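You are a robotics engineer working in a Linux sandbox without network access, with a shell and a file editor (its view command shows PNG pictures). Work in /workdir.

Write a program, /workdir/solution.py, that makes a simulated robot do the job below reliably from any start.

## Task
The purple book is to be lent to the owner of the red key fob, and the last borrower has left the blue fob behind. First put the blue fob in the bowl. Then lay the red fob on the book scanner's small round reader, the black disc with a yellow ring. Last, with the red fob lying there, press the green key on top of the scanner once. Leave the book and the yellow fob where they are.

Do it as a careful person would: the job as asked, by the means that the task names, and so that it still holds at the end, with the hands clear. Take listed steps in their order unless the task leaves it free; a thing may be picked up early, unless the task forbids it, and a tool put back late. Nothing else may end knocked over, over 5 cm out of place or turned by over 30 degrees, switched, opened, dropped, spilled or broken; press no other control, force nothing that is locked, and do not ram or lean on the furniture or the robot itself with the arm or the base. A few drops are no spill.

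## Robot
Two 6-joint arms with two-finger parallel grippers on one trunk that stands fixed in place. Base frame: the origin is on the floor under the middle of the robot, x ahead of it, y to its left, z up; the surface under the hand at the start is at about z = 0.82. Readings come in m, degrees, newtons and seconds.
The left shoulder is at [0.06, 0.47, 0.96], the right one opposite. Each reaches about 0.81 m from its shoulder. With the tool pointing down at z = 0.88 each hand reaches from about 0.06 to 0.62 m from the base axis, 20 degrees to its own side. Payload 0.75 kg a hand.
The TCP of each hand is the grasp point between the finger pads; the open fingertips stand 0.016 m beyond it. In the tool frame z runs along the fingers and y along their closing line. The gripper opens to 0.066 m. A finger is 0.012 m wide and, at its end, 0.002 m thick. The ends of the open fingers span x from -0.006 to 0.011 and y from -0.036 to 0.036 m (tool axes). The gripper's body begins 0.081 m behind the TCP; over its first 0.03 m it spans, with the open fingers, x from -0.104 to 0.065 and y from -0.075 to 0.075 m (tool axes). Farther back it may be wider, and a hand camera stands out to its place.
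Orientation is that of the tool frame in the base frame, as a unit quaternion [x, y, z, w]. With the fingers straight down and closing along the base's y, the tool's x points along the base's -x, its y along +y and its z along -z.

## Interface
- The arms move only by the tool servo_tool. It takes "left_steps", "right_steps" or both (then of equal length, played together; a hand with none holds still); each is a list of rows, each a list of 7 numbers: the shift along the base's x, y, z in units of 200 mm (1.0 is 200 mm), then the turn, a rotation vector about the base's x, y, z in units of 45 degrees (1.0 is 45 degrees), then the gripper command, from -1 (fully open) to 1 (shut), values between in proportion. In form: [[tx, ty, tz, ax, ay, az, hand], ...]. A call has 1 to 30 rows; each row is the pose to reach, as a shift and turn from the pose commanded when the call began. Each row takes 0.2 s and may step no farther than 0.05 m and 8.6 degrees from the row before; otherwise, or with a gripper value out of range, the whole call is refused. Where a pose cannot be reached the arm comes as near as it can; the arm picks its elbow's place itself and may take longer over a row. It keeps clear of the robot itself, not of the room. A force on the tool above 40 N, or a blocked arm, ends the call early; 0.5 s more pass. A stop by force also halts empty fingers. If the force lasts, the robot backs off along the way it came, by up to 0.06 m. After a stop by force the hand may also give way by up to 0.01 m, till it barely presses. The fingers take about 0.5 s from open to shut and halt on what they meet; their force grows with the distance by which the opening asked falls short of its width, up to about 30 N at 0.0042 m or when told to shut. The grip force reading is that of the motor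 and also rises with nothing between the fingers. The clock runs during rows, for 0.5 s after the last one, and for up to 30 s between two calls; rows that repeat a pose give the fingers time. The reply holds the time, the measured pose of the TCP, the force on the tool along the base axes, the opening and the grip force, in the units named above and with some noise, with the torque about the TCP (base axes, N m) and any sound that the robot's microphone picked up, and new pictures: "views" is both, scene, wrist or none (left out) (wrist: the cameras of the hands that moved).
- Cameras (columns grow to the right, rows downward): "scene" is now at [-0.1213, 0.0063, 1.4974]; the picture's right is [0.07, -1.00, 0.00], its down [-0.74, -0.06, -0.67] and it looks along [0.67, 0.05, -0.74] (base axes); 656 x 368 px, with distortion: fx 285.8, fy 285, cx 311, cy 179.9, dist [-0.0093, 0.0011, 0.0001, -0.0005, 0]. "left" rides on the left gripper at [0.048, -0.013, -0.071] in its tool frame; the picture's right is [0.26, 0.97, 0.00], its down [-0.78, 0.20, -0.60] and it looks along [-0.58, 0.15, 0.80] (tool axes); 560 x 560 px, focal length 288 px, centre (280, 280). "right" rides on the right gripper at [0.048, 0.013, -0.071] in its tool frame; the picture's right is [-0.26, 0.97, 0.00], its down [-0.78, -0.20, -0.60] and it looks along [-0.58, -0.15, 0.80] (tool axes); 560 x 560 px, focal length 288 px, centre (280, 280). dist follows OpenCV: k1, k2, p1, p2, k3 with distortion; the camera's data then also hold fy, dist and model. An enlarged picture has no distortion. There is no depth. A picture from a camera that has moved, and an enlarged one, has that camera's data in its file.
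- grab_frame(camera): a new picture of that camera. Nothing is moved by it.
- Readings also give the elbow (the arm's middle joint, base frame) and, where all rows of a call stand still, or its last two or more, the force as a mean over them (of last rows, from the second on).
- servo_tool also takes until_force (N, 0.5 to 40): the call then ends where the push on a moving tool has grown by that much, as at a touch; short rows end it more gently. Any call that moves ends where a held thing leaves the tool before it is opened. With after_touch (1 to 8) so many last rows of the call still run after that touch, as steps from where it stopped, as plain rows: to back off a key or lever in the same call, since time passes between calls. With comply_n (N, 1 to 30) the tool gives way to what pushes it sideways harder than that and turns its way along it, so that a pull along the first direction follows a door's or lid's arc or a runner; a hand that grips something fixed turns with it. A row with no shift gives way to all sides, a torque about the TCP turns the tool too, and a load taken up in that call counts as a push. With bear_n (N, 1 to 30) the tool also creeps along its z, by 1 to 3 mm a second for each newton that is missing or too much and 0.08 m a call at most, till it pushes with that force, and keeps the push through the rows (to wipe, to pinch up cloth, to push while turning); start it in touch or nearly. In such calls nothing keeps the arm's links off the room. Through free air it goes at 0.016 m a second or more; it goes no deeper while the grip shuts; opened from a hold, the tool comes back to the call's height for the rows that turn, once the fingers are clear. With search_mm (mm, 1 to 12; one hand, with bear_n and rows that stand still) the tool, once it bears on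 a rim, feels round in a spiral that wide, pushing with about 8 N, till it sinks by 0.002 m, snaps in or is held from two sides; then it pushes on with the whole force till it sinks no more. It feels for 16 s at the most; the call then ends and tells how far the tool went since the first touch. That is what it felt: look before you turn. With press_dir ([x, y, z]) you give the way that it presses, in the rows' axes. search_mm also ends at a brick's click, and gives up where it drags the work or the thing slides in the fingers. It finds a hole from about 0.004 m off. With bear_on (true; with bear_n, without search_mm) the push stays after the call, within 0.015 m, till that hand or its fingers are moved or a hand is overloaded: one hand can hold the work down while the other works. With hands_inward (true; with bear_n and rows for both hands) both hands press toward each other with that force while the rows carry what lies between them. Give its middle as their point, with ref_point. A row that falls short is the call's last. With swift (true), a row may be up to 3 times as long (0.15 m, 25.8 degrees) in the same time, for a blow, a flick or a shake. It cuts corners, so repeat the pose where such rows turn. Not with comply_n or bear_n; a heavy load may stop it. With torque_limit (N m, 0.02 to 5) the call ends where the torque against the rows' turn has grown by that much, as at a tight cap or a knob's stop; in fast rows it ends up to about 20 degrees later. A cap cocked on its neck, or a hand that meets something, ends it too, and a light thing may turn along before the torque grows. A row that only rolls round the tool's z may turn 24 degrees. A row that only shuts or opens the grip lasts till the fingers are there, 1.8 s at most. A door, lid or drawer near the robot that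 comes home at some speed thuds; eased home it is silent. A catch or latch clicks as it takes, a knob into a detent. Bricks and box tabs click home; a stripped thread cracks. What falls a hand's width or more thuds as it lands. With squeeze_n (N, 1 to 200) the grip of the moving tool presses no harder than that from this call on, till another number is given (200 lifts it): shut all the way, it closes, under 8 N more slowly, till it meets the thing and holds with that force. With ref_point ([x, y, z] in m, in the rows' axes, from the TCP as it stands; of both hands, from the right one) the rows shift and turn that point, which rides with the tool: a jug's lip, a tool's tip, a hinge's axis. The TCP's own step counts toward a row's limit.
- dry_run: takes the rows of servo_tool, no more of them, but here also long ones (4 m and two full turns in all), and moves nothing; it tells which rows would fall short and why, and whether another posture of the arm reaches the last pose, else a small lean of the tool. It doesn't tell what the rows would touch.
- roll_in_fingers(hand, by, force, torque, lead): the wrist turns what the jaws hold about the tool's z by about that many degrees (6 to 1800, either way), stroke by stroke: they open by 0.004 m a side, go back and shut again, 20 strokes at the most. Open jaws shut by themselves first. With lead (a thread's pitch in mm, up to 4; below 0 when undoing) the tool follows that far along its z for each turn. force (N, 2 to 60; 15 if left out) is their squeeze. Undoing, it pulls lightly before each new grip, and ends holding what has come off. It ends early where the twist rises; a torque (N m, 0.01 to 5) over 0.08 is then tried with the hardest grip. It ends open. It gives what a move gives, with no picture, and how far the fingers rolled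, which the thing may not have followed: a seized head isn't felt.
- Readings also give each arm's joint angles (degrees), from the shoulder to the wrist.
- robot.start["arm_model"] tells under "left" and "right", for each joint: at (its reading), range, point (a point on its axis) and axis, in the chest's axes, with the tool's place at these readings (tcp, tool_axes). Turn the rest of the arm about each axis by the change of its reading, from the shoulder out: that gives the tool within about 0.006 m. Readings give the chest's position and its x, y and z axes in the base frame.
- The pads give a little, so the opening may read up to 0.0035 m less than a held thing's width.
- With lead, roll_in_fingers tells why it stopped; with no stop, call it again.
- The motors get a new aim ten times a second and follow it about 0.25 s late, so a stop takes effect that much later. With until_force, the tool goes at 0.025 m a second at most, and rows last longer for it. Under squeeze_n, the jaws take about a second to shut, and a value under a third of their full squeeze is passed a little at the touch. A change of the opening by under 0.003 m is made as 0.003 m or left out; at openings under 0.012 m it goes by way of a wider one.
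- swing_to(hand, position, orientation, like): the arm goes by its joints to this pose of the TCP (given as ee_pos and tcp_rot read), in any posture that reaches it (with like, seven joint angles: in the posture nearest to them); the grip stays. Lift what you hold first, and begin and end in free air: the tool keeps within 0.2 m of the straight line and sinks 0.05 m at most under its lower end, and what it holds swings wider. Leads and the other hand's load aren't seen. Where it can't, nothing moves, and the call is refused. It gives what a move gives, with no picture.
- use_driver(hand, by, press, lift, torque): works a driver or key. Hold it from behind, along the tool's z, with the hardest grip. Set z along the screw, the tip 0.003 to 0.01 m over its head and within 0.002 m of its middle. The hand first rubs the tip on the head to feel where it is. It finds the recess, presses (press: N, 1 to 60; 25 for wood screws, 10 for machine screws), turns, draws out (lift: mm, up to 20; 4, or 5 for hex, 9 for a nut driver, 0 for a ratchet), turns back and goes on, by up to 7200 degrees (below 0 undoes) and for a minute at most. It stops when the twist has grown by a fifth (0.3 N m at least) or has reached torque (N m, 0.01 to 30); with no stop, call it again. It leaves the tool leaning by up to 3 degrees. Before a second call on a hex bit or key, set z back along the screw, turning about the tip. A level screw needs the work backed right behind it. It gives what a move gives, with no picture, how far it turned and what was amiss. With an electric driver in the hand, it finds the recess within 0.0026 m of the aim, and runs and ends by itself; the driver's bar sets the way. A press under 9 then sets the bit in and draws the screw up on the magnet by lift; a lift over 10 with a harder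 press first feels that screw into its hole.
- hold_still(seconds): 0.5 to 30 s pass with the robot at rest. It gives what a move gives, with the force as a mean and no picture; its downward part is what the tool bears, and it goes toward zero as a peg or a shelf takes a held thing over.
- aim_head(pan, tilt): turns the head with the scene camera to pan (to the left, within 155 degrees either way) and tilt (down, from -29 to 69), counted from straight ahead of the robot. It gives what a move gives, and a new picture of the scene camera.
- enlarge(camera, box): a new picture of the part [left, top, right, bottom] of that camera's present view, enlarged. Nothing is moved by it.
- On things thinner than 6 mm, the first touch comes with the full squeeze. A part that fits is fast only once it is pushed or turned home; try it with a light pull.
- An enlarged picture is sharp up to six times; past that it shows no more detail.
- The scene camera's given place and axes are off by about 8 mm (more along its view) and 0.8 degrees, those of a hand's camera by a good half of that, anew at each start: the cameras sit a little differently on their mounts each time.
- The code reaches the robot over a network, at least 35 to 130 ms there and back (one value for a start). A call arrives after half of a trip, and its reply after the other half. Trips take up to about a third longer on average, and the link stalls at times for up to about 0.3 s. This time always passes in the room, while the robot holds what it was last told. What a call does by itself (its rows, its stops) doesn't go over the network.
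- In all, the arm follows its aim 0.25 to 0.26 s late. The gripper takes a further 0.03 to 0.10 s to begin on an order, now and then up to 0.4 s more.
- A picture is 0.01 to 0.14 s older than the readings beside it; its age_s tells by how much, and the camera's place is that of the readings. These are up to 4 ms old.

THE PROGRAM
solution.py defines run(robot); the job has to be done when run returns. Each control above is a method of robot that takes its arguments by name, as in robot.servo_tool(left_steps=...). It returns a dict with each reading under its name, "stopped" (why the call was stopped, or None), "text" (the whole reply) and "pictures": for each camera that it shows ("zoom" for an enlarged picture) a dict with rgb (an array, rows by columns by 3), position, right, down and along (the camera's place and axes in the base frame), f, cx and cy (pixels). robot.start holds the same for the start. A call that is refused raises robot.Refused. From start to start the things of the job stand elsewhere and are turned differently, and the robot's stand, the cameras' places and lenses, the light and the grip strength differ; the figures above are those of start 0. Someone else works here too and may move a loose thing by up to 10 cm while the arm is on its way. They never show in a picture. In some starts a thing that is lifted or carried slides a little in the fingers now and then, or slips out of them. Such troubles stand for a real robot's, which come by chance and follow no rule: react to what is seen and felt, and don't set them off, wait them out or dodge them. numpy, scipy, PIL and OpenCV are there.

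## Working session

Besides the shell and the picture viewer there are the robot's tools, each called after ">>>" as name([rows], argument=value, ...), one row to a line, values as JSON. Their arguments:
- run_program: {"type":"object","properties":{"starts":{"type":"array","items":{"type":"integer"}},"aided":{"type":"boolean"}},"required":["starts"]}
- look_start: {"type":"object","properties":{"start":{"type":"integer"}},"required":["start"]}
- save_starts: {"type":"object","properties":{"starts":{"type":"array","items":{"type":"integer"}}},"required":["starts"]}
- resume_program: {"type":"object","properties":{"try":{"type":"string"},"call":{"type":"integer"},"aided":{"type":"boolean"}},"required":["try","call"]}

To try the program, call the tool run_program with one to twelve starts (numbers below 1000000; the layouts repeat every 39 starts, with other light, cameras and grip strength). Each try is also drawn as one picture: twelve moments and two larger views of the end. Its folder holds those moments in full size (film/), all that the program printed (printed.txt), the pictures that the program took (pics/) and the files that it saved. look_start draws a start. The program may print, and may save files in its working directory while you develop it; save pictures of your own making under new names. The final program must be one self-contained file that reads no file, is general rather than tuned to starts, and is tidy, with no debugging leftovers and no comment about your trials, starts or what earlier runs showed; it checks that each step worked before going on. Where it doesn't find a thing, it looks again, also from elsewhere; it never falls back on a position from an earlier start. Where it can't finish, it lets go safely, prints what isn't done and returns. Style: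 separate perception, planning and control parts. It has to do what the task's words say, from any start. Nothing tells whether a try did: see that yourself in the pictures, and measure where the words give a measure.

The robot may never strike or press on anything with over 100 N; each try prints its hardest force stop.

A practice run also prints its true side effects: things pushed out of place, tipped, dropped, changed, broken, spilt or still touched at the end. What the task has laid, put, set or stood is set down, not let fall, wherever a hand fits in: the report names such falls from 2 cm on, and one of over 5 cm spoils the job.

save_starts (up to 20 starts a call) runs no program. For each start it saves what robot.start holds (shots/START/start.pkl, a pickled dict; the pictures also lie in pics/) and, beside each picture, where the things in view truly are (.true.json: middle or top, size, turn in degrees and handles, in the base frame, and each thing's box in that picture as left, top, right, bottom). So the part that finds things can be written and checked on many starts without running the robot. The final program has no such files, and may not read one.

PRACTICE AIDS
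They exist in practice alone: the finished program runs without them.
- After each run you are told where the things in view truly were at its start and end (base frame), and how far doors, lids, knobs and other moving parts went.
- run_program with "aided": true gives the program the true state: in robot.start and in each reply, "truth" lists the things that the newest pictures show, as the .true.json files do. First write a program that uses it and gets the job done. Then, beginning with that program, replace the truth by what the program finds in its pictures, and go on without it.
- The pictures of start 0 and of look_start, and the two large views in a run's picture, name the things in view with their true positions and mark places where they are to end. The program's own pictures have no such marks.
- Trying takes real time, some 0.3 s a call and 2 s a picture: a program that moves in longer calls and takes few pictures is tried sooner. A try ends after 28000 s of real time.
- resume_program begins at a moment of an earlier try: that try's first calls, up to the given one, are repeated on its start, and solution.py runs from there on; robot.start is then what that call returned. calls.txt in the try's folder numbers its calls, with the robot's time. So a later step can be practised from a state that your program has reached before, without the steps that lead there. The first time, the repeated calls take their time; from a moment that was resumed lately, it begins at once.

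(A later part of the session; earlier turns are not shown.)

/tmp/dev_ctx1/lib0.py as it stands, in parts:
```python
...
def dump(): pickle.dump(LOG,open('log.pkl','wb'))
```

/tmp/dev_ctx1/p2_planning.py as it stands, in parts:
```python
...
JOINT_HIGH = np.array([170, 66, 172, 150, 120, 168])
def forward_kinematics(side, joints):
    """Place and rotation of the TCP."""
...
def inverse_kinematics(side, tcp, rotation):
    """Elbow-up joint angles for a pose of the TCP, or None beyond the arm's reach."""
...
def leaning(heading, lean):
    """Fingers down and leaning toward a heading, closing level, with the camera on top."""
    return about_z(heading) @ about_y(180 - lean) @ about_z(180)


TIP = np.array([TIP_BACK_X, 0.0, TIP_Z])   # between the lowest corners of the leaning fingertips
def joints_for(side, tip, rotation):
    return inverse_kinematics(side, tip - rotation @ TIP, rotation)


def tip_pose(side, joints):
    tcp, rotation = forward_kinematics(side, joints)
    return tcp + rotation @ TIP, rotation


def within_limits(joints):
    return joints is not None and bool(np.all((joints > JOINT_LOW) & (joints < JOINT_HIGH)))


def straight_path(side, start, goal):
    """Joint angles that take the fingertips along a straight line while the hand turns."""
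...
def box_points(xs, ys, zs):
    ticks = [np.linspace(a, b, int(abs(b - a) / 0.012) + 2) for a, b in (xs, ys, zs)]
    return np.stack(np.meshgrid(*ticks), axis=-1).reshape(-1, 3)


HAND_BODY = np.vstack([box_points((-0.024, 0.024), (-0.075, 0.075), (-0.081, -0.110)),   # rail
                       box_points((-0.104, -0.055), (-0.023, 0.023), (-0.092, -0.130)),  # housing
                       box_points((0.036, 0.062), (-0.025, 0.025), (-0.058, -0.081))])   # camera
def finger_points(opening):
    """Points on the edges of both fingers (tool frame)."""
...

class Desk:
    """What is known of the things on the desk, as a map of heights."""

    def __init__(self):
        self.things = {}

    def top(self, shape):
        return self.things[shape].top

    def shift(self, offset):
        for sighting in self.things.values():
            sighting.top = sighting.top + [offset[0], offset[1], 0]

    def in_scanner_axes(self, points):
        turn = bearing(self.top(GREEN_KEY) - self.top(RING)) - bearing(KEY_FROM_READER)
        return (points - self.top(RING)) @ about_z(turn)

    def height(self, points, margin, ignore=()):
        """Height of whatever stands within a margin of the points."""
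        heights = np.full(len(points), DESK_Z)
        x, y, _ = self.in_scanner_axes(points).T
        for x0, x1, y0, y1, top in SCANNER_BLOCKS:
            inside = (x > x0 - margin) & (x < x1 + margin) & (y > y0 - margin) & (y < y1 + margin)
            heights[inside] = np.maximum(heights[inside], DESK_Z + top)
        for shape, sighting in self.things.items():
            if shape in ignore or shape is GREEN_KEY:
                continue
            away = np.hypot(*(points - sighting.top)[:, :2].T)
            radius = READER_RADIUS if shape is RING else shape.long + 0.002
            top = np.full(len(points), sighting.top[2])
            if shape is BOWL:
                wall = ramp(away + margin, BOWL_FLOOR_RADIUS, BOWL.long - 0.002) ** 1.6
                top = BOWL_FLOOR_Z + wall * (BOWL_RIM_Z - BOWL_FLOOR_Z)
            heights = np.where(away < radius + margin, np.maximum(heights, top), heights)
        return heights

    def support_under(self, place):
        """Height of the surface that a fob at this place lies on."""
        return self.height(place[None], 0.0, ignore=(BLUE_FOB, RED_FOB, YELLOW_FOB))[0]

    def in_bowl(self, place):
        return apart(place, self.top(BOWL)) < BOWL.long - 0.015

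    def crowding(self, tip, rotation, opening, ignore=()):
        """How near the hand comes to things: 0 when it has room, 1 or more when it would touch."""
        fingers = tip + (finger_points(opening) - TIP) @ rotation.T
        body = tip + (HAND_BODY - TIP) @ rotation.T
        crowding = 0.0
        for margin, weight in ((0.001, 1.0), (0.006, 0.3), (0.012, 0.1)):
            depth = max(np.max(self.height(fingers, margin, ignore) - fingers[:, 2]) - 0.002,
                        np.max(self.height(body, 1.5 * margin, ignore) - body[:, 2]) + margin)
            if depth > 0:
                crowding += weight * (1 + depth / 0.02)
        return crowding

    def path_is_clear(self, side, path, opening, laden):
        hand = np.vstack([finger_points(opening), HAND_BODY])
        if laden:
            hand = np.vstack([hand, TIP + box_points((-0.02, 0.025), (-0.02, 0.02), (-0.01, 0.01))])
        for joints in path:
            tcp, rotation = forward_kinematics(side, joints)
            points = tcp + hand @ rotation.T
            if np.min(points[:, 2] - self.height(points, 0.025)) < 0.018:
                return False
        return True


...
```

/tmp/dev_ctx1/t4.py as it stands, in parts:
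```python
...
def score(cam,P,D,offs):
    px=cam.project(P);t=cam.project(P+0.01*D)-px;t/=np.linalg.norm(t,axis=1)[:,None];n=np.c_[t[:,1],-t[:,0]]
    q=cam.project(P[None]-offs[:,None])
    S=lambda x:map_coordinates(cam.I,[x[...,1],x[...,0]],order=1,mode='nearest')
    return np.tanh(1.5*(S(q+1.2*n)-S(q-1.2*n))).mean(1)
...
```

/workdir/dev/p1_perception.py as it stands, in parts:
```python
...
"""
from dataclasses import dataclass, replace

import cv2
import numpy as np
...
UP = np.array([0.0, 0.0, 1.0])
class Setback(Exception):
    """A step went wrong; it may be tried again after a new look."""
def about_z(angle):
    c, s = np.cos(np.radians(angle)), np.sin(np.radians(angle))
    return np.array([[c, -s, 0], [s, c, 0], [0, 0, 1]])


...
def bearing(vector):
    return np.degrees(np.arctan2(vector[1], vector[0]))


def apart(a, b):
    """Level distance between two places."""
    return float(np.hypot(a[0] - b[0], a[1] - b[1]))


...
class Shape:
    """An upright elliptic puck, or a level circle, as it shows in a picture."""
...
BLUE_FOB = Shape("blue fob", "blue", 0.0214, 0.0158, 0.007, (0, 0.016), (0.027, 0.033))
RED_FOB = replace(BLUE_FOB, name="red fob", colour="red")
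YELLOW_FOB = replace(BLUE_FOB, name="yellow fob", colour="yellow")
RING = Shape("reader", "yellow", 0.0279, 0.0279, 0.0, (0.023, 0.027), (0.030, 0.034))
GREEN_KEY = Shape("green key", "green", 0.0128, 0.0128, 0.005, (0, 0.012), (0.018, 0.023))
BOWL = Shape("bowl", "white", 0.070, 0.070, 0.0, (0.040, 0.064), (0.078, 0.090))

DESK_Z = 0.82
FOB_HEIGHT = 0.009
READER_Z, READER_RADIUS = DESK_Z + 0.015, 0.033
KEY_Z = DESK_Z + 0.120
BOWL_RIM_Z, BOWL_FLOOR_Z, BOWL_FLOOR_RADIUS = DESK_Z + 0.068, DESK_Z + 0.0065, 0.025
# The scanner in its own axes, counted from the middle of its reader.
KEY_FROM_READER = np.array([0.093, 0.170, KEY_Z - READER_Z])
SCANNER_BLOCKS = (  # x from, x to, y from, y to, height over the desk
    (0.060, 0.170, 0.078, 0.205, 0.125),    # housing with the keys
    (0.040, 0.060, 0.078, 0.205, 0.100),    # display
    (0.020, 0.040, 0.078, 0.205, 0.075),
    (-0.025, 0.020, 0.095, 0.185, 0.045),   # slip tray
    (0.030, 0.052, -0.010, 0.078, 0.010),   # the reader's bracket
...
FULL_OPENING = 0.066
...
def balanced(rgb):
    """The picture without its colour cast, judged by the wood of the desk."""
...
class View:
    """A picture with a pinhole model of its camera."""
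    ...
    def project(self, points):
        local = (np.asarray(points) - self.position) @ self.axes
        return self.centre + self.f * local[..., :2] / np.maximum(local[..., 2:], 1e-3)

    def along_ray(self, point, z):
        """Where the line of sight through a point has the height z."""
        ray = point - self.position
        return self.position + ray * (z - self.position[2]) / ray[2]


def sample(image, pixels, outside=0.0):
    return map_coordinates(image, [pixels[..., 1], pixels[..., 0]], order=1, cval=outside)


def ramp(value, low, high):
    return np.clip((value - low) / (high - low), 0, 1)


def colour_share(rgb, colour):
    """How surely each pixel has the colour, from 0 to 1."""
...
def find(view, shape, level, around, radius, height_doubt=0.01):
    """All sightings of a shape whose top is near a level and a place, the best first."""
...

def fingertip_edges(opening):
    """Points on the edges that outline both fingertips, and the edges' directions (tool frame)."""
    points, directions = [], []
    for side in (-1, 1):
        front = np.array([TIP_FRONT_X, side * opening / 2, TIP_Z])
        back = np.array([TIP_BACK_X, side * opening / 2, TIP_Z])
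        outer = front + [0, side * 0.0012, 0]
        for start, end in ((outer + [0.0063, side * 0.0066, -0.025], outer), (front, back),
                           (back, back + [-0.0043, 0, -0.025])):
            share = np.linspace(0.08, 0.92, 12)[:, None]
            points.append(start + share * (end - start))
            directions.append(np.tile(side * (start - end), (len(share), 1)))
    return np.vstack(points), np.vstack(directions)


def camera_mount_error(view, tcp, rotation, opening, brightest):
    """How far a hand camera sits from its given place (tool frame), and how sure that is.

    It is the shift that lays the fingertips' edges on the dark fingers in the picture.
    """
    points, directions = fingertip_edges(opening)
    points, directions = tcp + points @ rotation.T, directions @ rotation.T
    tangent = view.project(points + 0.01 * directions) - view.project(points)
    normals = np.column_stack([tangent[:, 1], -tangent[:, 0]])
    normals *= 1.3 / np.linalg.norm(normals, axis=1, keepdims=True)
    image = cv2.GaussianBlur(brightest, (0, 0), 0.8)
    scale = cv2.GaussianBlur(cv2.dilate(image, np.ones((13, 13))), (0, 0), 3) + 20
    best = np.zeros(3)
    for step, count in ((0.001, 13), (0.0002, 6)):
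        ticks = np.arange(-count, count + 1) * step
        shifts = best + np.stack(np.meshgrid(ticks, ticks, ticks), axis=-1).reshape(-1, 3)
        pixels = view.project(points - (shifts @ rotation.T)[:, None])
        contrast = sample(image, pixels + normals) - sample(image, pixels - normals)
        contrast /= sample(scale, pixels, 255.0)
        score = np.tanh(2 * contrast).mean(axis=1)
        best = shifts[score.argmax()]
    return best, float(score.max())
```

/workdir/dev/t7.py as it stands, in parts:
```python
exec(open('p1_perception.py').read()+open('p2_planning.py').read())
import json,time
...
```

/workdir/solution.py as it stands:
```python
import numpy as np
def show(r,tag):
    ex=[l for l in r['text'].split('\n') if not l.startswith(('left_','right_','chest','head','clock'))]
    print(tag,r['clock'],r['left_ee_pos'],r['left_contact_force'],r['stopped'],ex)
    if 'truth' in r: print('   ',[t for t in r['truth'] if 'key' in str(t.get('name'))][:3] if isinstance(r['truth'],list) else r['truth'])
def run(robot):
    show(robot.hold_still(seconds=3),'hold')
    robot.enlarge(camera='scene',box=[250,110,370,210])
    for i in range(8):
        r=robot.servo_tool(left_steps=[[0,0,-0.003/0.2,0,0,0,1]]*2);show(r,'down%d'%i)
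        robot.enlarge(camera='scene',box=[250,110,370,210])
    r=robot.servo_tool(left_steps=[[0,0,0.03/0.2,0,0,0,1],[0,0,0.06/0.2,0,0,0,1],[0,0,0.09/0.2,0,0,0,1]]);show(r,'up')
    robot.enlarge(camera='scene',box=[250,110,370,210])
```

```bash
cd /workdir/dev; python3 - <<'EOF'
s=open('p1_perception.py').read()
s=s.replace('BOWL = Shape("bowl", "white", 0.070, 0.070, 0.0, (0.040, 0.064), (0.078, 0.090))','BOWL = Shape("bowl", "white", 0.074, 0.074, 0.0, (0.040, 0.067), (0.081, 0.093))\nFOBS = (BLUE_FOB, RED_FOB, YELLOW_FOB)')
s=s.replace('''FOB_HEIGHT = 0.009
''','''DESK_MIDDLE, DESK_RADIUS = np.array([0.47, -0.10, DESK_Z]), 0.42
FOB_HEIGHT = 0.009
''')
s=s.replace('''KEY_FROM_READER = np.array([0.093, 0.170, KEY_Z - READER_Z])
''','''KEY_FROM_READER = np.array([0.093, 0.170, KEY_Z - READER_Z])
BLUE_KEY_FROM_READER = KEY_FROM_READER - [0, 0.060, 0]
SLIP_FROM_READER = np.array([0.0, 0.140, 0.015])
''')
s=s.replace('''def fingertip_edges(opening):''','''def find_at_level(view, shape, level, around, radius):
    """Like find, for a view from so far off that the known level says more than the size."""
    sightings = find(view, shape, level, around, radius, height_doubt=0.02)
    return [replace(s, top=view.along_ray(s.top, level)) for s in sightings]


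def find_scanner(view):
    """The reader and the green key, as the pair that lies as they do on the scanner."""
    pairs = []
    for key in find_at_level(view, GREEN_KEY, KEY_Z, DESK_MIDDLE, DESK_RADIUS):
        for ring in find_at_level(view, RING, READER_Z, key.top, 0.23):
            if abs(apart(key.top, ring.top) - np.hypot(*KEY_FROM_READER[:2])) < 0.015:
                pairs.append((ring, key))
    return max(pairs, key=lambda pair: pair[0].support + pair[1].support, default=None)


def shows_paper(view, place):
    """Whether a patch of white paper lies at a place."""
    ticks = np.linspace(-0.015, 0.015, 15)
    patch = place + np.stack(np.meshgrid(ticks, ticks, [0.0]), axis=-1).reshape(-1, 3)
    return sample(colour_share(view.rgb, "white"), view.project(patch)).mean() > 0.25


def fingertip_edges(opening):''')
s=s.replace('''        score = np.tanh(2 * contrast).mean(axis=1)
        best = shifts[score.argmax()]
    return best, float(score.max())''','''        score = np.tanh(2 * contrast).mean(axis=1) - 300 * np.sum(shifts ** 2, axis=1)
        best = shifts[score.argmax()]
    return best, float(score.max())''')
open('p1_perception.py','w').write(s)

s=open('p2_planning.py').read()
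i=s.index('class Desk:')
s=s[:i]+'''class Desk:
    """What is known of the things on the desk, as a map of heights."""

    def __init__(self):
        self.things = {}

    def top(self, shape):
        return self.things[shape].top

    def note(self, shape, sighting):
        """Enter a thing, at the height that it must have in that place."""
        level = {RING: READER_Z, GREEN_KEY: KEY_Z, BOWL: BOWL_RIM_Z}.get(shape)
        if level is None:
            level = self.support_under(sighting.top) + FOB_HEIGHT
        self.things[shape] = replace(sighting, top=np.append(sighting.top[:2], level))

    def align(self, shape, sighting):
        """Shift the whole map so that a fixed thing lies where a hand sees it."""
        offset = (sighting.top - self.top(shape)) * [1, 1, 0]
        self.things = {k: replace(s, top=s.top + offset) for k, s in self.things.items()}

    def take_in(self, view):
        """Add the things that are not yet on the map and that a wide view shows."""
        if RING not in self.things:
            scanner = find_scanner(view)
            if scanner is None:
                return
            self.note(RING, scanner[0])
            self.note(GREEN_KEY, scanner[1])
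        for shape in (BOWL,) + FOBS:
            if shape in self.things:
                continue
            level = BOWL_RIM_Z if shape is BOWL else DESK_Z + FOB_HEIGHT
            for sighting in find_at_level(view, shape, level, DESK_MIDDLE, DESK_RADIUS):
                if sighting.support > 0.6 and not self.is_blue_key(view, sighting):
                    self.note(shape, sighting if shape is BOWL else self.resting(view, sighting))
                    break

    def is_blue_key(self, view, sighting):
        return apart(view.along_ray(sighting.top, KEY_Z), self.on_scanner(BLUE_KEY_FROM_READER)) < 0.02

    def resting(self, view, fob):
        """A fob moved along its line of sight onto the surface that it lies on."""
        for surface in (READER_Z, BOWL_FLOOR_Z):
            top = view.along_ray(fob.top, surface + FOB_HEIGHT)
            if abs(self.support_under(top) - surface) < 0.004:
                return replace(fob, top=top)
        return fob

    @property
    def scanner_axes(self):
        return about_z(bearing(self.top(GREEN_KEY) - self.top(RING)) - bearing(KEY_FROM_READER))

    def on_scanner(self, offset):
        return self.top(RING) + self.scanner_axes @ offset

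    def height(self, points, margin, ignore=()):
        """Height of whatever stands within a margin of the points."""
        heights = np.full(len(points), DESK_Z)
        if RING in self.things:
            x, y, _ = ((points - self.top(RING)) @ self.scanner_axes).T
            for x0, x1, y0, y1, top in SCANNER_BLOCKS:
                inside = (x > x0 - margin) & (x < x1 + margin) & (y > y0 - margin) & (y < y1 + margin)
                heights[inside] = np.maximum(heights[inside], DESK_Z + top)
        for shape, sighting in self.things.items():
            if shape in ignore or shape is GREEN_KEY:
                continue
            away = np.hypot(*(points - sighting.top)[:, :2].T)
            radius = READER_RADIUS if shape is RING else shape.long + 0.002
            top = np.full(len(points), sighting.top[2])
            if shape is BOWL:
                wall = ramp(away + margin, BOWL_FLOOR_RADIUS, BOWL.long - 0.003) ** 1.6
                top = BOWL_FLOOR_Z + wall * (BOWL_RIM_Z - BOWL_FLOOR_Z)
            heights = np.where(away < radius + margin, np.maximum(heights, top), heights)
        return heights

    def support_under(self, place):
        """Height of the surface that a fob at this place lies on."""
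        return self.height(place[None], 0.0, ignore=FOBS)[0]

    def lies_within(self, fob, shape, distance):
        return (fob in self.things and shape in self.things
                and apart(self.top(fob), self.top(shape)) < distance)

    @property
    def blue_in_bowl(self):
        return self.lies_within(BLUE_FOB, BOWL, 0.05)

    @property
    def red_on_reader(self):
        return self.lies_within(RED_FOB, RING, 0.011)

    def crowding(self, tip, rotation, opening, ignore=()):
        """How near the hand comes to things: 0 when it has room, 1 or more when it would touch."""
        fingers = tip + (finger_points(opening) - TIP) @ rotation.T
        body = tip + (HAND_BODY - TIP) @ rotation.T
        crowding = 0.0
        for margin, weight in ((0.001, 1.0), (0.006, 0.3), (0.012, 0.1)):
            depth = max(np.max(self.height(fingers, margin, ignore) - fingers[:, 2]) - 0.002,
                        np.max(self.height(body, 1.5 * margin, ignore) - body[:, 2]) + margin)
            if depth > 0:
                crowding += weight * (1 + depth / 0.02)
        return crowding

    def path_is_clear(self, side, path, opening):
        """Whether the hand, and a fob in it, pass well over everything."""
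        fob = TIP + box_points((-0.02, 0.025), (-0.02, 0.02), (-0.01, 0.005))
        hand = np.vstack([finger_points(opening), HAND_BODY, fob])
        for joints in path:
            tcp, rotation = forward_kinematics(side, joints)
            points = tcp + hand @ rotation.T
            if np.min(points[:, 2] - self.height(points, 0.025)) < 0.015:
                return False
        return True


def raised(side, joints, height):
    """The posture with the hand lifted toward a height, as far as the arm reaches."""
    tip, rotation = tip_pose(side, joints)
    for z in np.arange(height, tip[2], -0.01):
        higher = joints_for(side, np.append(tip[:2], z), rotation)
        if within_limits(higher) and abs(higher[5] - joints[5]) < 90:
            return higher
    return joints


def plan_route(side, desk, start, goal, opening):
    """From one posture to another: up, across as low as is safe, and down."""
    for height in np.arange(DESK_Z + 0.04, DESK_Z + 0.31, 0.015):
        first, last = raised(side, start, height), raised(side, goal, height)
        across = straight_path(side, first, last)
        if desk.path_is_clear(side, [first] + across, opening):
            break
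    return straight_path(side, start, first) + across + straight_path(side, last, goal)


@dataclass(frozen=True)
class Approach:
    """How the hand comes straight down onto a place."""
    heading: float
    lean: float
    opening: float
    cost: float
    forward: float = 0.0    # where the fingertips end, counted from the place
    lift: float = 0.0

    @property
    def rotation(self):
        return leaning(self.heading, self.lean)

    def tip(self, place):
        return place + about_z(self.heading) @ [self.forward, 0, self.lift]


HOVER = 0.09            # height over a surface from which the hand takes its first look
GRIP_AHEAD = 0.004      # a held fob's middle lies this far ahead of the fingertips
LEANS = range(10, 50, 5)
HEADINGS = range(-180, 180, 10)


def posture_cost(side, tip, rotation, present):
    """How awkward a straight way down onto a place is for the arm, or None if out of reach."""
    low, high = joints_for(side, tip, rotation), joints_for(side, tip + HOVER * UP, rotation)
    if not (within_limits(low) and within_limits(high)) or abs(low[5] - high[5]) > 60:
        return None
    stretched = max(0.0, 62 - min(low[2], high[2])) / 20
    straight_wrist = max(0.0, 35 - low[4]) / 15
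    return stretched ** 2 + straight_wrist ** 2 + abs(high[5] - present[5]) / 300


def best_approach(side, desk, place, options, present, ignore=()):
    """The option that suits the arm best and leaves the hand the most room."""
    reachable = []
    for option in options:
        posture = posture_cost(side, option.tip(place), option.rotation, present)
        if posture is not None:
            reachable.append(replace(option, cost=option.cost + posture))
    if not reachable:
        raise Setback(f"the {side} hand cannot reach {np.round(place, 2)}")
    best = None
    for option in sorted(reachable, key=lambda a: a.cost):
        if best is not None and option.cost >= best.cost:
            break
        cost = option.cost + 6 * desk.crowding(option.tip(place), option.rotation, option.opening, ignore)
        if best is None or cost < best.cost:
            best = replace(option, cost=cost)
    return best


def plan_grip(side, desk, shape, present, wanted_lean):
    """Grip a fob across one of its axes, the short one if possible."""
    fob = desk.things[shape]
    options = []
    for quarter, skew, lean, gap in product(range(4), range(-20, 21, 5), LEANS, (0.010, 0.005)):
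        turn = np.radians(90 * quarter + skew)
        width = 2 * np.hypot(shape.short * np.cos(turn), shape.long * np.sin(turn))
        cost = (1.5 * (quarter % 2) + (skew / 15) ** 2 + ((lean - wanted_lean) / 12) ** 2
                + (0.010 - gap) * 200)
        options.append(Approach(fob.yaw + np.degrees(turn), lean, min(width + 2 * gap, 0.060),
                                cost, forward=-GRIP_AHEAD))
    return best_approach(side, desk, fob.top - FOB_HEIGHT * UP, options, present, ignore=(shape,))


def plan_laying(side, desk, place, present, opening, grip_lean):
    """Lay a held fob down flat, with about the lean that it was gripped with."""
    options = [Approach(heading, lean, opening, ((lean - grip_lean) / 7) ** 2, forward=-GRIP_AHEAD)
               for heading, lean in product(HEADINGS, LEANS)]
    return best_approach(side, desk, place, options, present, ignore=(BLUE_FOB, RED_FOB))


def plan_into_bowl(side, desk, present, opening, grip_lean):
    """Reach into the bowl, down to its floor if the hand fits in."""
    options = [Approach(heading, lean, opening, ((lean - grip_lean) / 15) ** 2 + lift * 150, forward, lift)
               for heading, lean, forward, lift
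               in product(HEADINGS, LEANS, (-GRIP_AHEAD, 0.006), (0.0, 0.005, 0.010, 0.016))]
    floor = np.append(desk.top(BOWL)[:2], BOWL_FLOOR_Z)
    return best_approach(side, desk, floor, options, present, ignore=(BLUE_FOB,))


def plan_press(side, desk, present):
    """Come down on the green key with shut fingers."""
    options = [Approach(heading, lean, 0.0, ((lean - 20) / 20) ** 2, forward=-0.002)
               for heading, lean in product(HEADINGS, LEANS)]
    return best_approach(side, desk, desk.top(GREEN_KEY) + 0.005 * UP, options, present)


'''
open('p2_planning.py','w').write(s)
s=open('p1_perception.py').read()
s=s.replace('from dataclasses import dataclass, replace\n','from dataclasses import dataclass, replace\nfrom itertools import product\n')
open('p1_perception.py','w').write(s)
EOF
cat > p3_arm.py <<'EOF'
# --------------------------------------------------------------------- control


class Head:
    """Takes enlarged pictures of the desk with the scene camera."""

    def __init__(self, robot):
        self.robot = robot
        self.position = np.array(robot.start["pictures"]["scene"]["position"])

    def look_at(self, place, half_width):
        ray = place - self.position
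        tilt = np.degrees(np.arctan2(-ray[2], np.hypot(ray[0], ray[1])))
        reply = self.robot.aim_head(pan=float(bearing(ray)), tilt=float(min(tilt, 69)))
        view = View(reply["pictures"]["scene"])
        self.position = view.position
        size = np.array(view.rgb.shape[1::-1])
        half = size / size[0] * view.f * half_width / np.linalg.norm(place - view.position)
        corners = np.clip(view.project(place) + np.outer([-1, 1], half), 0, size)
        reply = self.robot.enlarge(camera="scene", box=corners.round().astype(int).ravel().tolist())
        return View(reply["pictures"]["zoom"])


class Arm:
    """Moves one soft arm by its joint angles, making up for their sag and friction."""

    FRICTION = np.array([0.1, 0.9, 0.35, 0.2, 0.15, 0.2])   # each joint trails its command this far at least
    STEP = 0.0025                                           # of a hand that feels its way down

    def __init__(self, robot, side):
        self.robot, self.side = robot, side
        self.reading = robot.start
        self.command = self.joints
        self.sag = np.zeros(6)
        self.opening = FULL_OPENING
        self.clicks = 0
        self.mount_error = np.zeros(3)
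        self.brightest = balanced(robot.start["pictures"][side]["rgb"]).max(axis=2)

    def read(self, name):
        return self.reading[f"{self.side}_{name}"]

    @property
    def tcp(self):
        return np.array(self.read("ee_pos"))

    @property
    def rotation(self):
        return Rotation.from_quat(self.read("tcp_rot")).as_matrix()

    @property
    def tip(self):
        return self.tcp + self.rotation @ TIP

    @property
    def joints(self):
        joints = inverse_kinematics(self.side, self.tcp, self.rotation)
        return np.delete(self.read("joint angles"), 2) if joints is None else joints

    @property
    def push(self):
        """Upward force on the hand, the joints' friction included."""
        return self.read("contact_force")[2]

    @property
    def holds_fob(self):
        return self.opening == 0 and 0.024 < self.read("width") < 0.050

    def send(self, commands, **options):
        """Play commanded joint angles as rows of the servo."""
        dense = []
        for last, joints in zip([self.command] + commands, commands):
            (a, turn_a), (b, turn_b) = (forward_kinematics(self.side, q) for q in (last, joints))
            turn = np.degrees(Rotation.from_matrix(turn_b @ turn_a.T).magnitude())
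            count = int(max(np.linalg.norm(b - a) / 0.04, turn / 7.5)) + 1
            dense += [last + (joints - last) * (k + 1) / count for k in range(count)]
        grip = float(np.clip(1 - 2 * self.opening / FULL_OPENING, -1, 1))
        for first in range(0, len(dense), 22):
            origin, start = forward_kinematics(self.side, self.command)
            part, rows = dense[first:first + 22], []
            for joints in part:
                tcp, rotation = forward_kinematics(self.side, joints)
                turn = Rotation.from_matrix(rotation @ start.T).as_rotvec(degrees=True)
                rows.append(((tcp - origin) / 0.2).tolist() + (turn / 45).tolist() + [grip])
            self.reading = self.robot.servo_tool(**{f"{self.side}_steps": rows}, **options)
            self.clicks += "click" in self.reading["text"]
            if self.reading["stopped"]:
                self.command = self.joints - self.sag
                raise Setback(f"the {self.side} arm stopped: {self.reading['stopped']}")
            self.command = part[-1]

    def follow(self, path):
        """Go through joint angles, commanding each joint ahead by what it will trail."""
        reached, way = self.joints, np.zeros(6)
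        command, commands = self.command, []
        for goal in path:
            moving = abs(goal - reached) > 0.12
            if moving.any():
                way = np.where(moving, np.sign(goal - reached), way)
                reached = np.where(moving, goal, reached)
                command = np.where(moving, goal - self.sag + way * self.FRICTION, command)
                commands.append(command)
        self.send(commands + [command])
        self.sag = np.where(way != 0, self.joints - self.command + way * self.FRICTION, self.sag)

    def posture(self, tip, rotation):
        joints = joints_for(self.side, tip, rotation)
        if joints is None:
            raise Setback(f"the {self.side} hand cannot reach {np.round(tip, 2)}")
        joints[5] += 360 * round((self.joints[5] - joints[5]) / 360) * (abs(joints[5]) > JOINT_HIGH[5])
        return joints

    def move(self, tip, rotation, tolerance=None):
        """Take the fingertips straight to a place; correct till they are over it within a tolerance."""
        goal = self.posture(tip, rotation)
        self.follow(straight_path(self.side, self.joints, goal))
        for _ in range(3):
            if tolerance is None or np.linalg.norm((self.tip - tip) * [1, 1, 0.5]) < tolerance:
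                break
            self.follow([goal])

    def rise(self, height):
        self.follow(straight_path(self.side, self.joints, raised(self.side, self.joints, height)))

    def step_down(self, depth):
        tcp, rotation = forward_kinematics(self.side, self.command)
        self.send([self.posture(tcp + rotation @ TIP - depth * UP, rotation)] * 2)

    def touch_down(self, level):
        """Feel the way down to a surface that is expected at a level, and rest lightly on it."""
        heights, free = [self.tip[2]], max(self.push, 5.0)
        while heights[-1] > level - 0.005 and len(heights) < 16:
            self.step_down(self.STEP)
            heights.append(self.tip[2])
            stalled = len(heights) > 2 and heights[-3] - heights[-1] < 0.7 * self.STEP
            if stalled and (heights[-1] < level + 0.003 or self.push > free + 6):
                self.step_down(-2 * self.STEP)
                break

    def press(self, level):
        """Push down in one steady stroke till a key, whose top is at a level, has clicked."""
        clicks = self.clicks
        for _ in range(24):
            self.step_down(0.003)
            if self.clicks > clicks:
                self.step_down(0.003)
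                break
            if self.tip[2] < level - 0.010 or self.push > 28:
                break

    def set_fingers(self, opening):
        if opening != self.opening:
            self.opening = opening
            self.send([self.command] * 4)

    def look(self):
        """A picture from the hand's camera, at its calibrated place."""
        self.send([self.command], views="wrist")
        picture = self.reading["pictures"][self.side]
        if self.opening == FULL_OPENING:
            view = View(picture)
            self.brightest = np.maximum(self.brightest, view.rgb.max(axis=2))
            self.mount_error, self.contrast = camera_mount_error(
                view, self.tcp, self.rotation, self.read("width"), self.brightest)
        return View(picture, self.rotation @ self.mount_error)


EOF
cat > p4_job.py <<'EOF'
# --------------------------------------------------------------------- the job

PARKED = {"left": (np.array([0.30, 0.42, 1.10]), leaning(20, 20)),
          "right": (np.array([0.32, -0.42, 1.10]), leaning(-30, 20))}
HEAD_LOOKS = (((0, 0, 0), 0.42), ((0.05, 0.12, 0.03), 0.26), ((-0.08, -0.15, 0), 0.28), ((0, 0, 0), 0.60))
HAND_LOOKS = ((0.45, -0.15, 1.06), (0.30, -0.25, 1.08), (0.36, 0.0, 1.06), (0.52, -0.32, 1.04))
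FOB_SEEN_HEIGHT = 0.0055    # a fob's sloping wall makes it look this low
ATTEMPTS = 12


class Job:
    def __init__(self, robot):
        self.robot = robot
        self.head = Head(robot)
        self.left, self.right = Arm(robot, "left"), Arm(robot, "right")
        self.desk = Desk()
        self.held = None            # the fob in the right hand, its grip and where it was taken from
        self.key_pressed = False

    def open_steps(self):
        """What is still to do, in its order."""
        steps = (("put the blue fob in the bowl", self.desk.blue_in_bowl, self.put_blue_in_bowl),
                 ("lay the red fob on the reader", self.desk.red_on_reader, self.lay_red_on_reader),
                 ("press the green key", self.key_pressed, self.press_key))
        return [(words, action) for words, done, action in steps if not done]

    def work(self):
        """Take the open steps in turn, with a fresh look at the start, after a setback and at the end."""
        look_again = True
        for _ in range(ATTEMPTS):
            try:
                if look_again:
                    self.survey()
                    if not self.open_steps():
                        return
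                self.open_steps()[0][1]()
                look_again = not self.open_steps()
            except (Setback, self.robot.Refused) as setback:
                print(f"Setback: {setback}")
                look_again = not self.right.holds_fob

    def finish(self):
        """Leave with empty hands, clear of everything."""
        for action in (self.put_back, self.park_hands):
            try:
                action()
            except (Setback, self.robot.Refused) as setback:
                print(f"Setback: {setback}")

    # Looking

    def survey(self):
        """Map the desk anew. What the head does not find, the right hand looks for from above."""
        self.park_hands()
        known, desk = self.desk, Desk()
        for view in self.wide_views(desk):
            desk.take_in(view)
            if known.blue_in_bowl and BOWL in desk.things and BLUE_FOB not in desk.things:
                desk.note(BLUE_FOB, desk.things[BOWL])    # hidden by the bowl's wall
            missing = [s.name for s in (RING, BOWL, BLUE_FOB, RED_FOB) if s not in desk.things]
            if not missing:
                self.desk = desk
                return
        raise Setback(f"not found: {', '.join(missing)}")

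    def wide_views(self, desk):
        for offset, half_width in HEAD_LOOKS:
            yield self.head.look_at(DESK_MIDDLE + offset, half_width)
        over_bowl = [desk.top(BOWL) + [-0.03, 0, 0.12]] if BOWL in desk.things else []
        for tip in over_bowl + list(np.array(HAND_LOOKS)):
            self.travel(self.right, tip, leaning(0, 35))
            yield self.right.look()

    def sight(self, view, shape, around, radius):
        """The best sighting of a thing near a place, or None."""
        sightings = find(view, shape, around[2], around, radius)
        if shape is BLUE_FOB:
            sightings = [s for s in sightings if not self.desk.is_blue_key(view, s)]
        return sightings[0] if sightings and sightings[0].support > 0.55 else None

    def require(self, view, shape, around, radius):
        sighting = self.sight(view, shape, around, radius)
        if sighting is None:
            raise Setback(f"the {shape.name} is not where it was")
        return sighting

    def sight_held_fob(self, view):
        if not self.right.holds_fob:
            raise Setback(f"the {self.held[0].name} is not in the hand")
        return self.sight(view, self.held[0], self.right.tip + FOB_SEEN_HEIGHT * UP, 0.025)

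    # Moving

    def travel(self, arm, tip, rotation):
        arm.follow(plan_route(arm.side, self.desk, arm.joints, arm.posture(tip, rotation), arm.opening))

    def park(self, arm):
        tip, rotation = PARKED[arm.side]
        if np.linalg.norm(arm.tip - tip) > 0.05:
            arm.rise(DESK_Z + 0.17)
            if not arm.holds_fob:
                arm.set_fingers(FULL_OPENING)
            self.travel(arm, tip, rotation)

    def park_hands(self):
        self.park(self.left)
        self.park(self.right)

    def hover_over_fob(self, shape, wanted_lean):
        """Find a fob from above, wherever nearby it now lies, and line the hand up with it."""
        arm, desk = self.right, self.desk
        approach = plan_grip(arm.side, desk, shape, arm.joints, wanted_lean)
        for _ in range(4):
            self.travel(arm, approach.tip(desk.top(shape) + (HOVER - FOB_HEIGHT) * UP), approach.rotation)
            view = arm.look()
            ring = self.sight(view, RING, desk.top(RING), 0.04)
            if ring and apart(ring.top, arm.tip) < 0.1:
                desk.align(RING, ring)
            fob = self.require(view, shape, desk.top(shape), 0.13)
            desk.note(shape, fob)
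            before, approach = approach, plan_grip(arm.side, desk, shape, arm.joints, wanted_lean)
            if apart(fob.top, arm.tip) < 0.025 and turn_between(before.heading, approach.heading) < 15:
                return fob, approach
        raise Setback(f"the hand did not settle over the {shape.name}")

    def pick_up(self, shape, wanted_lean):
        arm = self.right
        if arm.holds_fob and self.held[0] is shape:
            return
        self.put_back()
        arm.set_fingers(FULL_OPENING)
        fob, approach = self.hover_over_fob(shape, wanted_lean)
        arm.opening = approach.opening
        for height in (0.055, 0.025, 0.014):
            arm.move(approach.tip(fob.top + (height - FOB_SEEN_HEIGHT) * UP), approach.rotation, 0.003)
            before, fob = fob, self.require(arm.look(), shape, fob.top, 0.015)
            if turn_between(2 * before.yaw, 2 * fob.yaw) > 30:
                raise Setback(f"the {shape.name} has been turned")
        surface = fob.top - FOB_SEEN_HEIGHT * UP
        arm.move(approach.tip(surface + 0.004 * UP), approach.rotation)
        arm.touch_down(surface[2])
        arm.set_fingers(0)
        self.held = (shape, approach, arm.tip)
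        if not arm.holds_fob:
            raise Setback(f"the fingers missed the {shape.name}")
        del self.desk.things[shape]
        arm.rise(surface[2] + 0.035)

    def release(self, height):
        """Let go of the fob, and lift the open hand to a height."""
        arm = self.right
        arm.set_fingers(arm.read("width") + 0.010)
        arm.rise(height)
        arm.set_fingers(FULL_OPENING)

    def put_back(self):
        """Set a fob that is still in the hand down where it came from."""
        arm = self.right
        if arm.holds_fob:
            _, approach, tip = self.held
            self.travel(arm, tip + 0.04 * UP, approach.rotation)
            arm.move(tip + 0.008 * UP, approach.rotation, 0.003)
            arm.touch_down(tip[2])
            self.release(tip[2] + HOVER)

    # The three steps

    def put_blue_in_bowl(self):
        arm, desk = self.right, self.desk
        self.pick_up(BLUE_FOB, plan_into_bowl(arm.side, desk, arm.joints, 0.042, 20).lean)
        for _ in range(4):
            approach = plan_into_bowl(arm.side, desk, arm.joints, arm.read("width") + 0.010, self.held[1].lean)
            self.travel(arm, approach.tip(desk.top(BOWL) + 0.04 * UP), approach.rotation)
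            bowl = self.require(arm.look(), BOWL, desk.top(BOWL), 0.13)
            desk.note(BOWL, bowl)
            if apart(bowl.top, arm.tip) < 0.03:
                break
        else:
            raise Setback("the hand did not settle over the bowl")
        arm.move(approach.tip(bowl.top + 0.02 * UP), approach.rotation, 0.003)
        view = arm.look()
        self.sight_held_fob(view)
        bowl = self.require(view, BOWL, bowl.top, 0.02)
        tip = approach.tip(bowl.top - (BOWL_RIM_Z - BOWL_FLOOR_Z) * UP)
        arm.move(tip + 0.03 * UP, approach.rotation, 0.003)
        arm.move(tip + 0.006 * UP, approach.rotation)
        if approach.lift == 0:
            arm.touch_down(tip[2])
        self.release(bowl.top[2] + 0.045)

        view = arm.look()
        desk.note(BOWL, self.require(view, BOWL, bowl.top, 0.04))
        desk.note(BLUE_FOB, self.require(view, BLUE_FOB, tip + FOB_HEIGHT * UP, 0.08))

    def lay_red_on_reader(self):
        arm, desk = self.right, self.desk
        self.pick_up(RED_FOB, plan_laying(arm.side, desk, desk.top(RING), arm.joints, 0.045, 20).lean)
        reader = desk.top(RING)
        approach = plan_laying(arm.side, desk, reader, arm.joints, arm.read("width") + 0.010, self.held[1].lean)
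        self.travel(arm, approach.tip(reader + 0.05 * UP), approach.rotation)
        to_tip = approach.tip(reader) - reader
        for height in (0.026, 0.015, 0.011):
            arm.move(reader + to_tip + height * UP, approach.rotation, 0.003)
            view = arm.look()
            fob, ring = self.sight_held_fob(view), self.sight(view, RING, reader, 0.03)
            if fob:
                to_tip = (arm.tip - fob.top) * [1, 1, 0]
            if ring:
                reader = ring.top
        arm.move(reader + to_tip + 0.005 * UP, approach.rotation)
        arm.touch_down(reader[2])
        self.release(reader[2] + 0.06)

        view = arm.look()
        desk.align(RING, self.require(view, RING, reader, 0.03))
        desk.note(RED_FOB, self.require(view, RED_FOB, reader + FOB_HEIGHT * UP, 0.08))

    def press_key(self):
        arm, desk = self.left, self.desk
        self.park(self.right)
        approach = plan_press(arm.side, desk, arm.joints)
        key = desk.top(GREEN_KEY)
        self.travel(arm, approach.tip(key + HOVER * UP), approach.rotation)
        key = self.require(arm.look(), GREEN_KEY, key, 0.05).top
        for height in (0.05, 0.025, 0.016):
            arm.move(approach.tip(key + height * UP), approach.rotation, 0.003)
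            key = self.require(arm.look(), GREEN_KEY, key, 0.02).top
        arm.set_fingers(0)
        arm.move(approach.tip(key + 0.012 * UP), approach.rotation, 0.002)

        seen = Desk()
        seen.take_in(self.head.look_at(desk.on_scanner(KEY_FROM_READER * 0.3), 0.2))
        clicks = arm.clicks
        try:
            arm.move(approach.tip(key + 0.003 * UP), approach.rotation)
            arm.press(key[2])
        finally:
            self.key_pressed = arm.clicks > clicks
        self.park(arm)
        self.robot.hold_still(seconds=3)
        slip = desk.on_scanner(SLIP_FROM_READER)
        print("slip", shows_paper(self.head.look_at(slip, 0.2), slip))


def run(robot):
    job = Job(robot)
    job.work()
    job.finish()
    for words, _ in job.open_steps():
        print(f"Not done: {words}.")
EOF
python3 - <<'EOF'
s=open('p1_perception.py').read()
s=s.replace('''def apart(a, b):''','''def turn_between(a, b):
    return abs((a - b + 180) % 360 - 180)


def apart(a, b):''')
open('p1_perception.py','w').write(s)
EOF
cat > harness.py <<'EOF'


# ===== development harness =====
import pickle as _pk, traceback as _tb
np.set_printoptions(suppress=True,precision=4,linewidth=220)
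_LOG=[]
class _Spy:
    def __init__(s,r): s._r=r;s.start=r.start;s.Refused=r.Refused
    def __getattr__(s,n):
        f=getattr(s._r,n)
        def g(**k):
            r=f(**k);r2=dict(r);r2['call']=n;_LOG.append(r2)
            ex=[l for l in r['text'].split('\n') if not l.startswith(('left_','right_','chest','head','clock')) and 'joints allow' not in l and 'times; it has' not in l]
            if ex or r.get('stopped'): _P('   !!',len(_LOG),n,r.get('stopped'),ex,loud=True)
            return r
        return g
_F=open('trace.txt','w')
def _P(*a,loud=False):
    print(*a,file=_F);_F.flush()
    if loud: print(*a)
_send=Arm.send
def _s(self,commands,**o):
    try: _send(self,commands,**o)
    finally:
        _LOG[-1]['cmd']=(self.side,self.command.copy(),self.joints,self.sag.copy())
        if 'views' not in o: _P('  ',len(_LOG),self.side[0],self.reading['clock'],'tip',self.tip,'q',np.round(self.joints).astype(int),'dq',np.round(self.joints-self.command,1),'F',self.read('contact_force'),'w',self.read('width'),self.read('finger_force'))
Arm.send=_s
_look=Arm.look
def _l(self):
    v=_look(self);_LOG[-1]['mount']=self.mount_error.copy();_P(' look',len(_LOG),self.side,'tip',self.tip,'mount',np.round(self.mount_error*1e3,1),round(getattr(self,'contrast',0),2));return v
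Arm.look=_l
def _wrap(cls,name,fmt):
    f=getattr(cls,name)
    def g(self,*a,**k):
        if fmt is None: _P('>>',name,*[x if not hasattr(x,'side') else x.side for x in a if getattr(x,'ndim',0)<2 and not isinstance(x,Shape)],*[x.name for x in a if isinstance(x,Shape)])
        r=f(self,*a,**k)
        if fmt: _P(fmt(self,a,r))
        return r
    setattr(cls,name,g)
for _n in('survey','pick_up','release','put_blue_in_bowl','lay_red_on_reader','press_key','travel'): _wrap(Job,_n,None)
for _n in('touch_down','press','move'): _wrap(Arm,_n,None)
_wrap(Job,'sight',lambda s,a,r:f"   sight {a[1].name}: "+('None' if r is None else f"{r.top} yaw {r.yaw:.0f} sup {r.support:.2f}"))
_wrap(Desk,'take_in',lambda s,a,r:f"   map {len(_LOG)} "+'; '.join(f"{k.name} {v.top} {v.yaw:.0f} {v.support:.2f}" for k,v in s.things.items()))
_ba=best_approach
def best_approach(*a,**k):
    r=_ba(*a,**k);_P('   plan',r);return r
_run=run
def run(robot):
    try: _run(_Spy(robot))
    except Exception: _tb.print_exc();raise
    finally: _pk.dump(_LOG,open('log.pkl','wb'))
EOF
cat > build.sh <<'EOF'
#!/bin/bash
cd /workdir/dev
if [ "$1" = final ]; then cat p1_perception.py p2_planning.py p3_arm.py p4_job.py > ../solution.py
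else cat p1_perception.py p2_planning.py p3_arm.py p4_job.py harness.py > ../solution.py; fi
python3 -m py_compile ../solution.py && wc -l ../solution.py
EOF
chmod +x build.sh; ./build.sh; tail -c 300 p1_perception.py; df -h /workdir | tail -1; du -sh /workdir/runs/006_start0
```

```text
1105 ../solution.py
])
        contrast = sample(image, pixels + normals) - sample(image, pixels - normals)
        contrast /= sample(scale, pixels, 255.0)
        score = np.tanh(2 * contrast).mean(axis=1) - 300 * np.sum(shifts ** 2, axis=1)
        best = shifts[score.argmax()]
    return best, float(score.max())


/dev/vda        252G  1.7G   80G   2% /
75M	/workdir/runs/006_start0
```

>>> run_program(starts=[0,1,2,3], aided=true)

```text
start 0: the program ran to its end; ended at 165 s after 110 calls; force stops 0; side effects: none; picture: runs/008_start0/film.png
truly, at the start (base frame, m): library fob middle [0.44, -0.11, 0.839], turned -90.0 degrees; cereal bowl middle [0.465, -0.243, 0.854], turned 149.0 degrees; library fob middle [0.304, -0.169, 0.824], turned -39.0 degrees; book scanner fob reader top [0.44, -0.11, 0.835], turned -90.0 degrees; book scanner lend key middle [0.533, 0.06, 0.936], slid to -0.0 (shut 0.0, open 0.004); book scanner return key middle [0.533, 0.0, 0.936], slid to -0.0 (shut 0.0, open 0.004); book middle [0.498, 0.185, 0.851], turned 90.0 degrees; library fob middle [0.33, -0.39, 0.824], turned -50.0 degrees
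truly, at the end (base frame, m): library fob middle [0.464, -0.237, 0.832], turned -100.0 degrees; cereal bowl middle [0.462, -0.239, 0.854], turned 150.0 degrees; library fob middle [0.442, -0.107, 0.839], turned -147.0 degrees; book scanner fob reader top [0.44, -0.11, 0.835], turned -90.0 degrees; book scanner lend key middle [0.533, 0.06, 0.936], slid to -0.0 (shut 0.0, open 0.004); library fob middle [0.33, -0.39, 0.824], turned -50.0 degrees; book middle [0.4, 0.65, 0.835], turned -89.0 degrees; book middle [0.498, 0.185, 0.851], turned 90.0 degrees
truly, parts that move: book scanner lend key slides from 0 (shut) to 4 (open) mm: -0 at the start, -0 to 4 on the way, -0 at the end; book scanner return key slides from 0 (shut) to 4 (open) mm: -0 at the start, -0 to -0 on the way, -0 at the end
Setback: the red fob is not where it was
   !! 101 servo_tool None ['heard: click']
slip True

start 1: the program ran to its end; ended at 146 s after 101 calls; force stops 0; side effects: none; picture: runs/008_start1/film.png
truly, at the start (base frame, m): library fob middle [0.44, -0.01, 0.839], turned -90.0 degrees; cereal bowl middle [0.472, -0.135, 0.854], turned 81.0 degrees; library fob middle [0.323, -0.078, 0.824], turned -57.0 degrees; book scanner fob reader top [0.44, -0.01, 0.835], turned -90.0 degrees; book scanner lend key middle [0.533, 0.16, 0.936], slid to -0.0 (shut 0.0, open 0.004); book scanner return key middle [0.533, 0.1, 0.936], slid to -0.0 (shut 0.0, open 0.004); library fob middle [0.33, -0.29, 0.824], turned -50.0 degrees; book middle [0.498, 0.285, 0.851], turned 90.0 degrees
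truly, at the end (base frame, m): library fob middle [0.486, -0.134, 0.832], turned -97.0 degrees; cereal bowl middle [0.473, -0.136, 0.854], turned 81.0 degrees; library fob middle [0.44, -0.008, 0.839], turned -73.0 degrees; book scanner fob reader top [0.44, -0.01, 0.835], turned -90.0 degrees; book scanner lend key middle [0.533, 0.16, 0.936], slid to -0.0 (shut 0.0, open 0.004); library fob middle [0.33, -0.29, 0.824], turned -50.0 degrees; book middle [0.498, 0.285, 0.851], turned 90.0 degrees; book scanner return key middle [0.533, 0.1, 0.936], slid to -0.0 (shut 0.0, open 0.004); book middle [0.4, 0.75, 0.835], turned -89.0 degrees
truly, parts that move: book scanner lend key slides from 0 (shut) to 4 (open) mm: -0 at the start, -0 to 4 on the way, -0 at the end; book scanner return key slides from 0 (shut) to 4 (open) mm: -0 at the start, -0 to -0 on the way, -0 at the end
   !! 92 servo_tool None ['heard: click']
slip True

start 2: the program ran to its end; ended at 178 s after 113 calls; force stops 0; side effects: none; picture: runs/008_start2/film.png
truly, at the start (base frame, m): library fob middle [0.44, 0.04, 0.839], turned -90.0 degrees; cereal bowl middle [0.525, -0.085, 0.854], turned 162.0 degrees; library fob middle [0.327, -0.013, 0.824], turned 17.0 degrees; book scanner fob reader top [0.44, 0.04, 0.835], turned -90.0 degrees; book scanner lend key middle [0.533, 0.21, 0.936], slid to -0.0 (shut 0.0, open 0.004); book scanner return key middle [0.533, 0.15, 0.936], slid to -0.0 (shut 0.0, open 0.004); book middle [0.498, 0.335, 0.851], turned 90.0 degrees; library fob middle [0.33, -0.24, 0.824], turned -50.0 degrees
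truly, at the end (base frame, m): library fob middle [0.536, -0.089, 0.832], turned -103.0 degrees; cereal bowl middle [0.523, -0.087, 0.854], turned 162.0 degrees; library fob middle [0.443, 0.039, 0.839], turned 40.0 degrees; book scanner fob reader top [0.44, 0.04, 0.835], turned -90.0 degrees; book scanner lend key middle [0.533, 0.21, 0.936], slid to -0.0 (shut 0.0, open 0.004); library fob middle [0.33, -0.24, 0.824], turned -50.0 degrees; book middle [0.498, 0.335, 0.851], turned 90.0 degrees; book scanner return key middle [0.533, 0.15, 0.936], slid to -0.0 (shut 0.0, open 0.004)
truly, parts that move: book scanner lend key slides from 0 (shut) to 4 (open) mm: -0 at the start, -0 to 4 on the way, -0 at the end; book scanner return key slides from 0 (shut) to 4 (open) mm: -0 at the start, -0 to -0 on the way, -0 at the end
Setback: the red fob is not where it was
   !! 104 servo_tool None ['heard: click']
slip True

start 3: the program ran to its end; ended at 159 s after 114 calls; force stops 0; side effects: none; picture: runs/008_start3/film.png
truly, at the start (base frame, m): library fob middle [0.44, 0.04, 0.839], turned -90.0 degrees; cereal bowl middle [0.542, -0.101, 0.854], turned 73.0 degrees; library fob middle [0.316, -0.033, 0.824], turned -68.0 degrees; book scanner fob reader top [0.44, 0.04, 0.835], turned -90.0 degrees; book scanner lend key middle [0.533, 0.21, 0.936], slid to -0.0 (shut 0.0, open 0.004); book scanner return key middle [0.533, 0.15, 0.936], slid to -0.0 (shut 0.0, open 0.004); book middle [0.498, 0.335, 0.851], turned 90.0 degrees; library fob middle [0.33, -0.24, 0.824], turned -50.0 degrees
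truly, at the end (base frame, m): library fob middle [0.552, -0.105, 0.832], turned -98.0 degrees; cereal bowl middle [0.539, -0.105, 0.854], turned 75.0 degrees; library fob middle [0.441, 0.041, 0.839], turned -56.0 degrees; book scanner fob reader top [0.44, 0.04, 0.835], turned -90.0 degrees; book scanner lend key middle [0.533, 0.21, 0.936], slid to -0.0 (shut 0.0, open 0.004); library fob middle [0.33, -0.24, 0.824], turned -50.0 degrees; book middle [0.498, 0.335, 0.851], turned 90.0 degrees; book scanner return key middle [0.533, 0.15, 0.936], slid to -0.0 (shut 0.0, open 0.004)
truly, parts that move: book scanner lend key slides from 0 (shut) to 4 (open) mm: -0 at the start, -0 to 4 on the way, -0 at the end; book scanner return key slides from 0 (shut) to 4 (open) mm: -0 at the start, -0 to -0 on the way, -0 at the end
Setback: the red fob is not where it was
   !! 105 servo_tool None ['heard: click']
slip True
```

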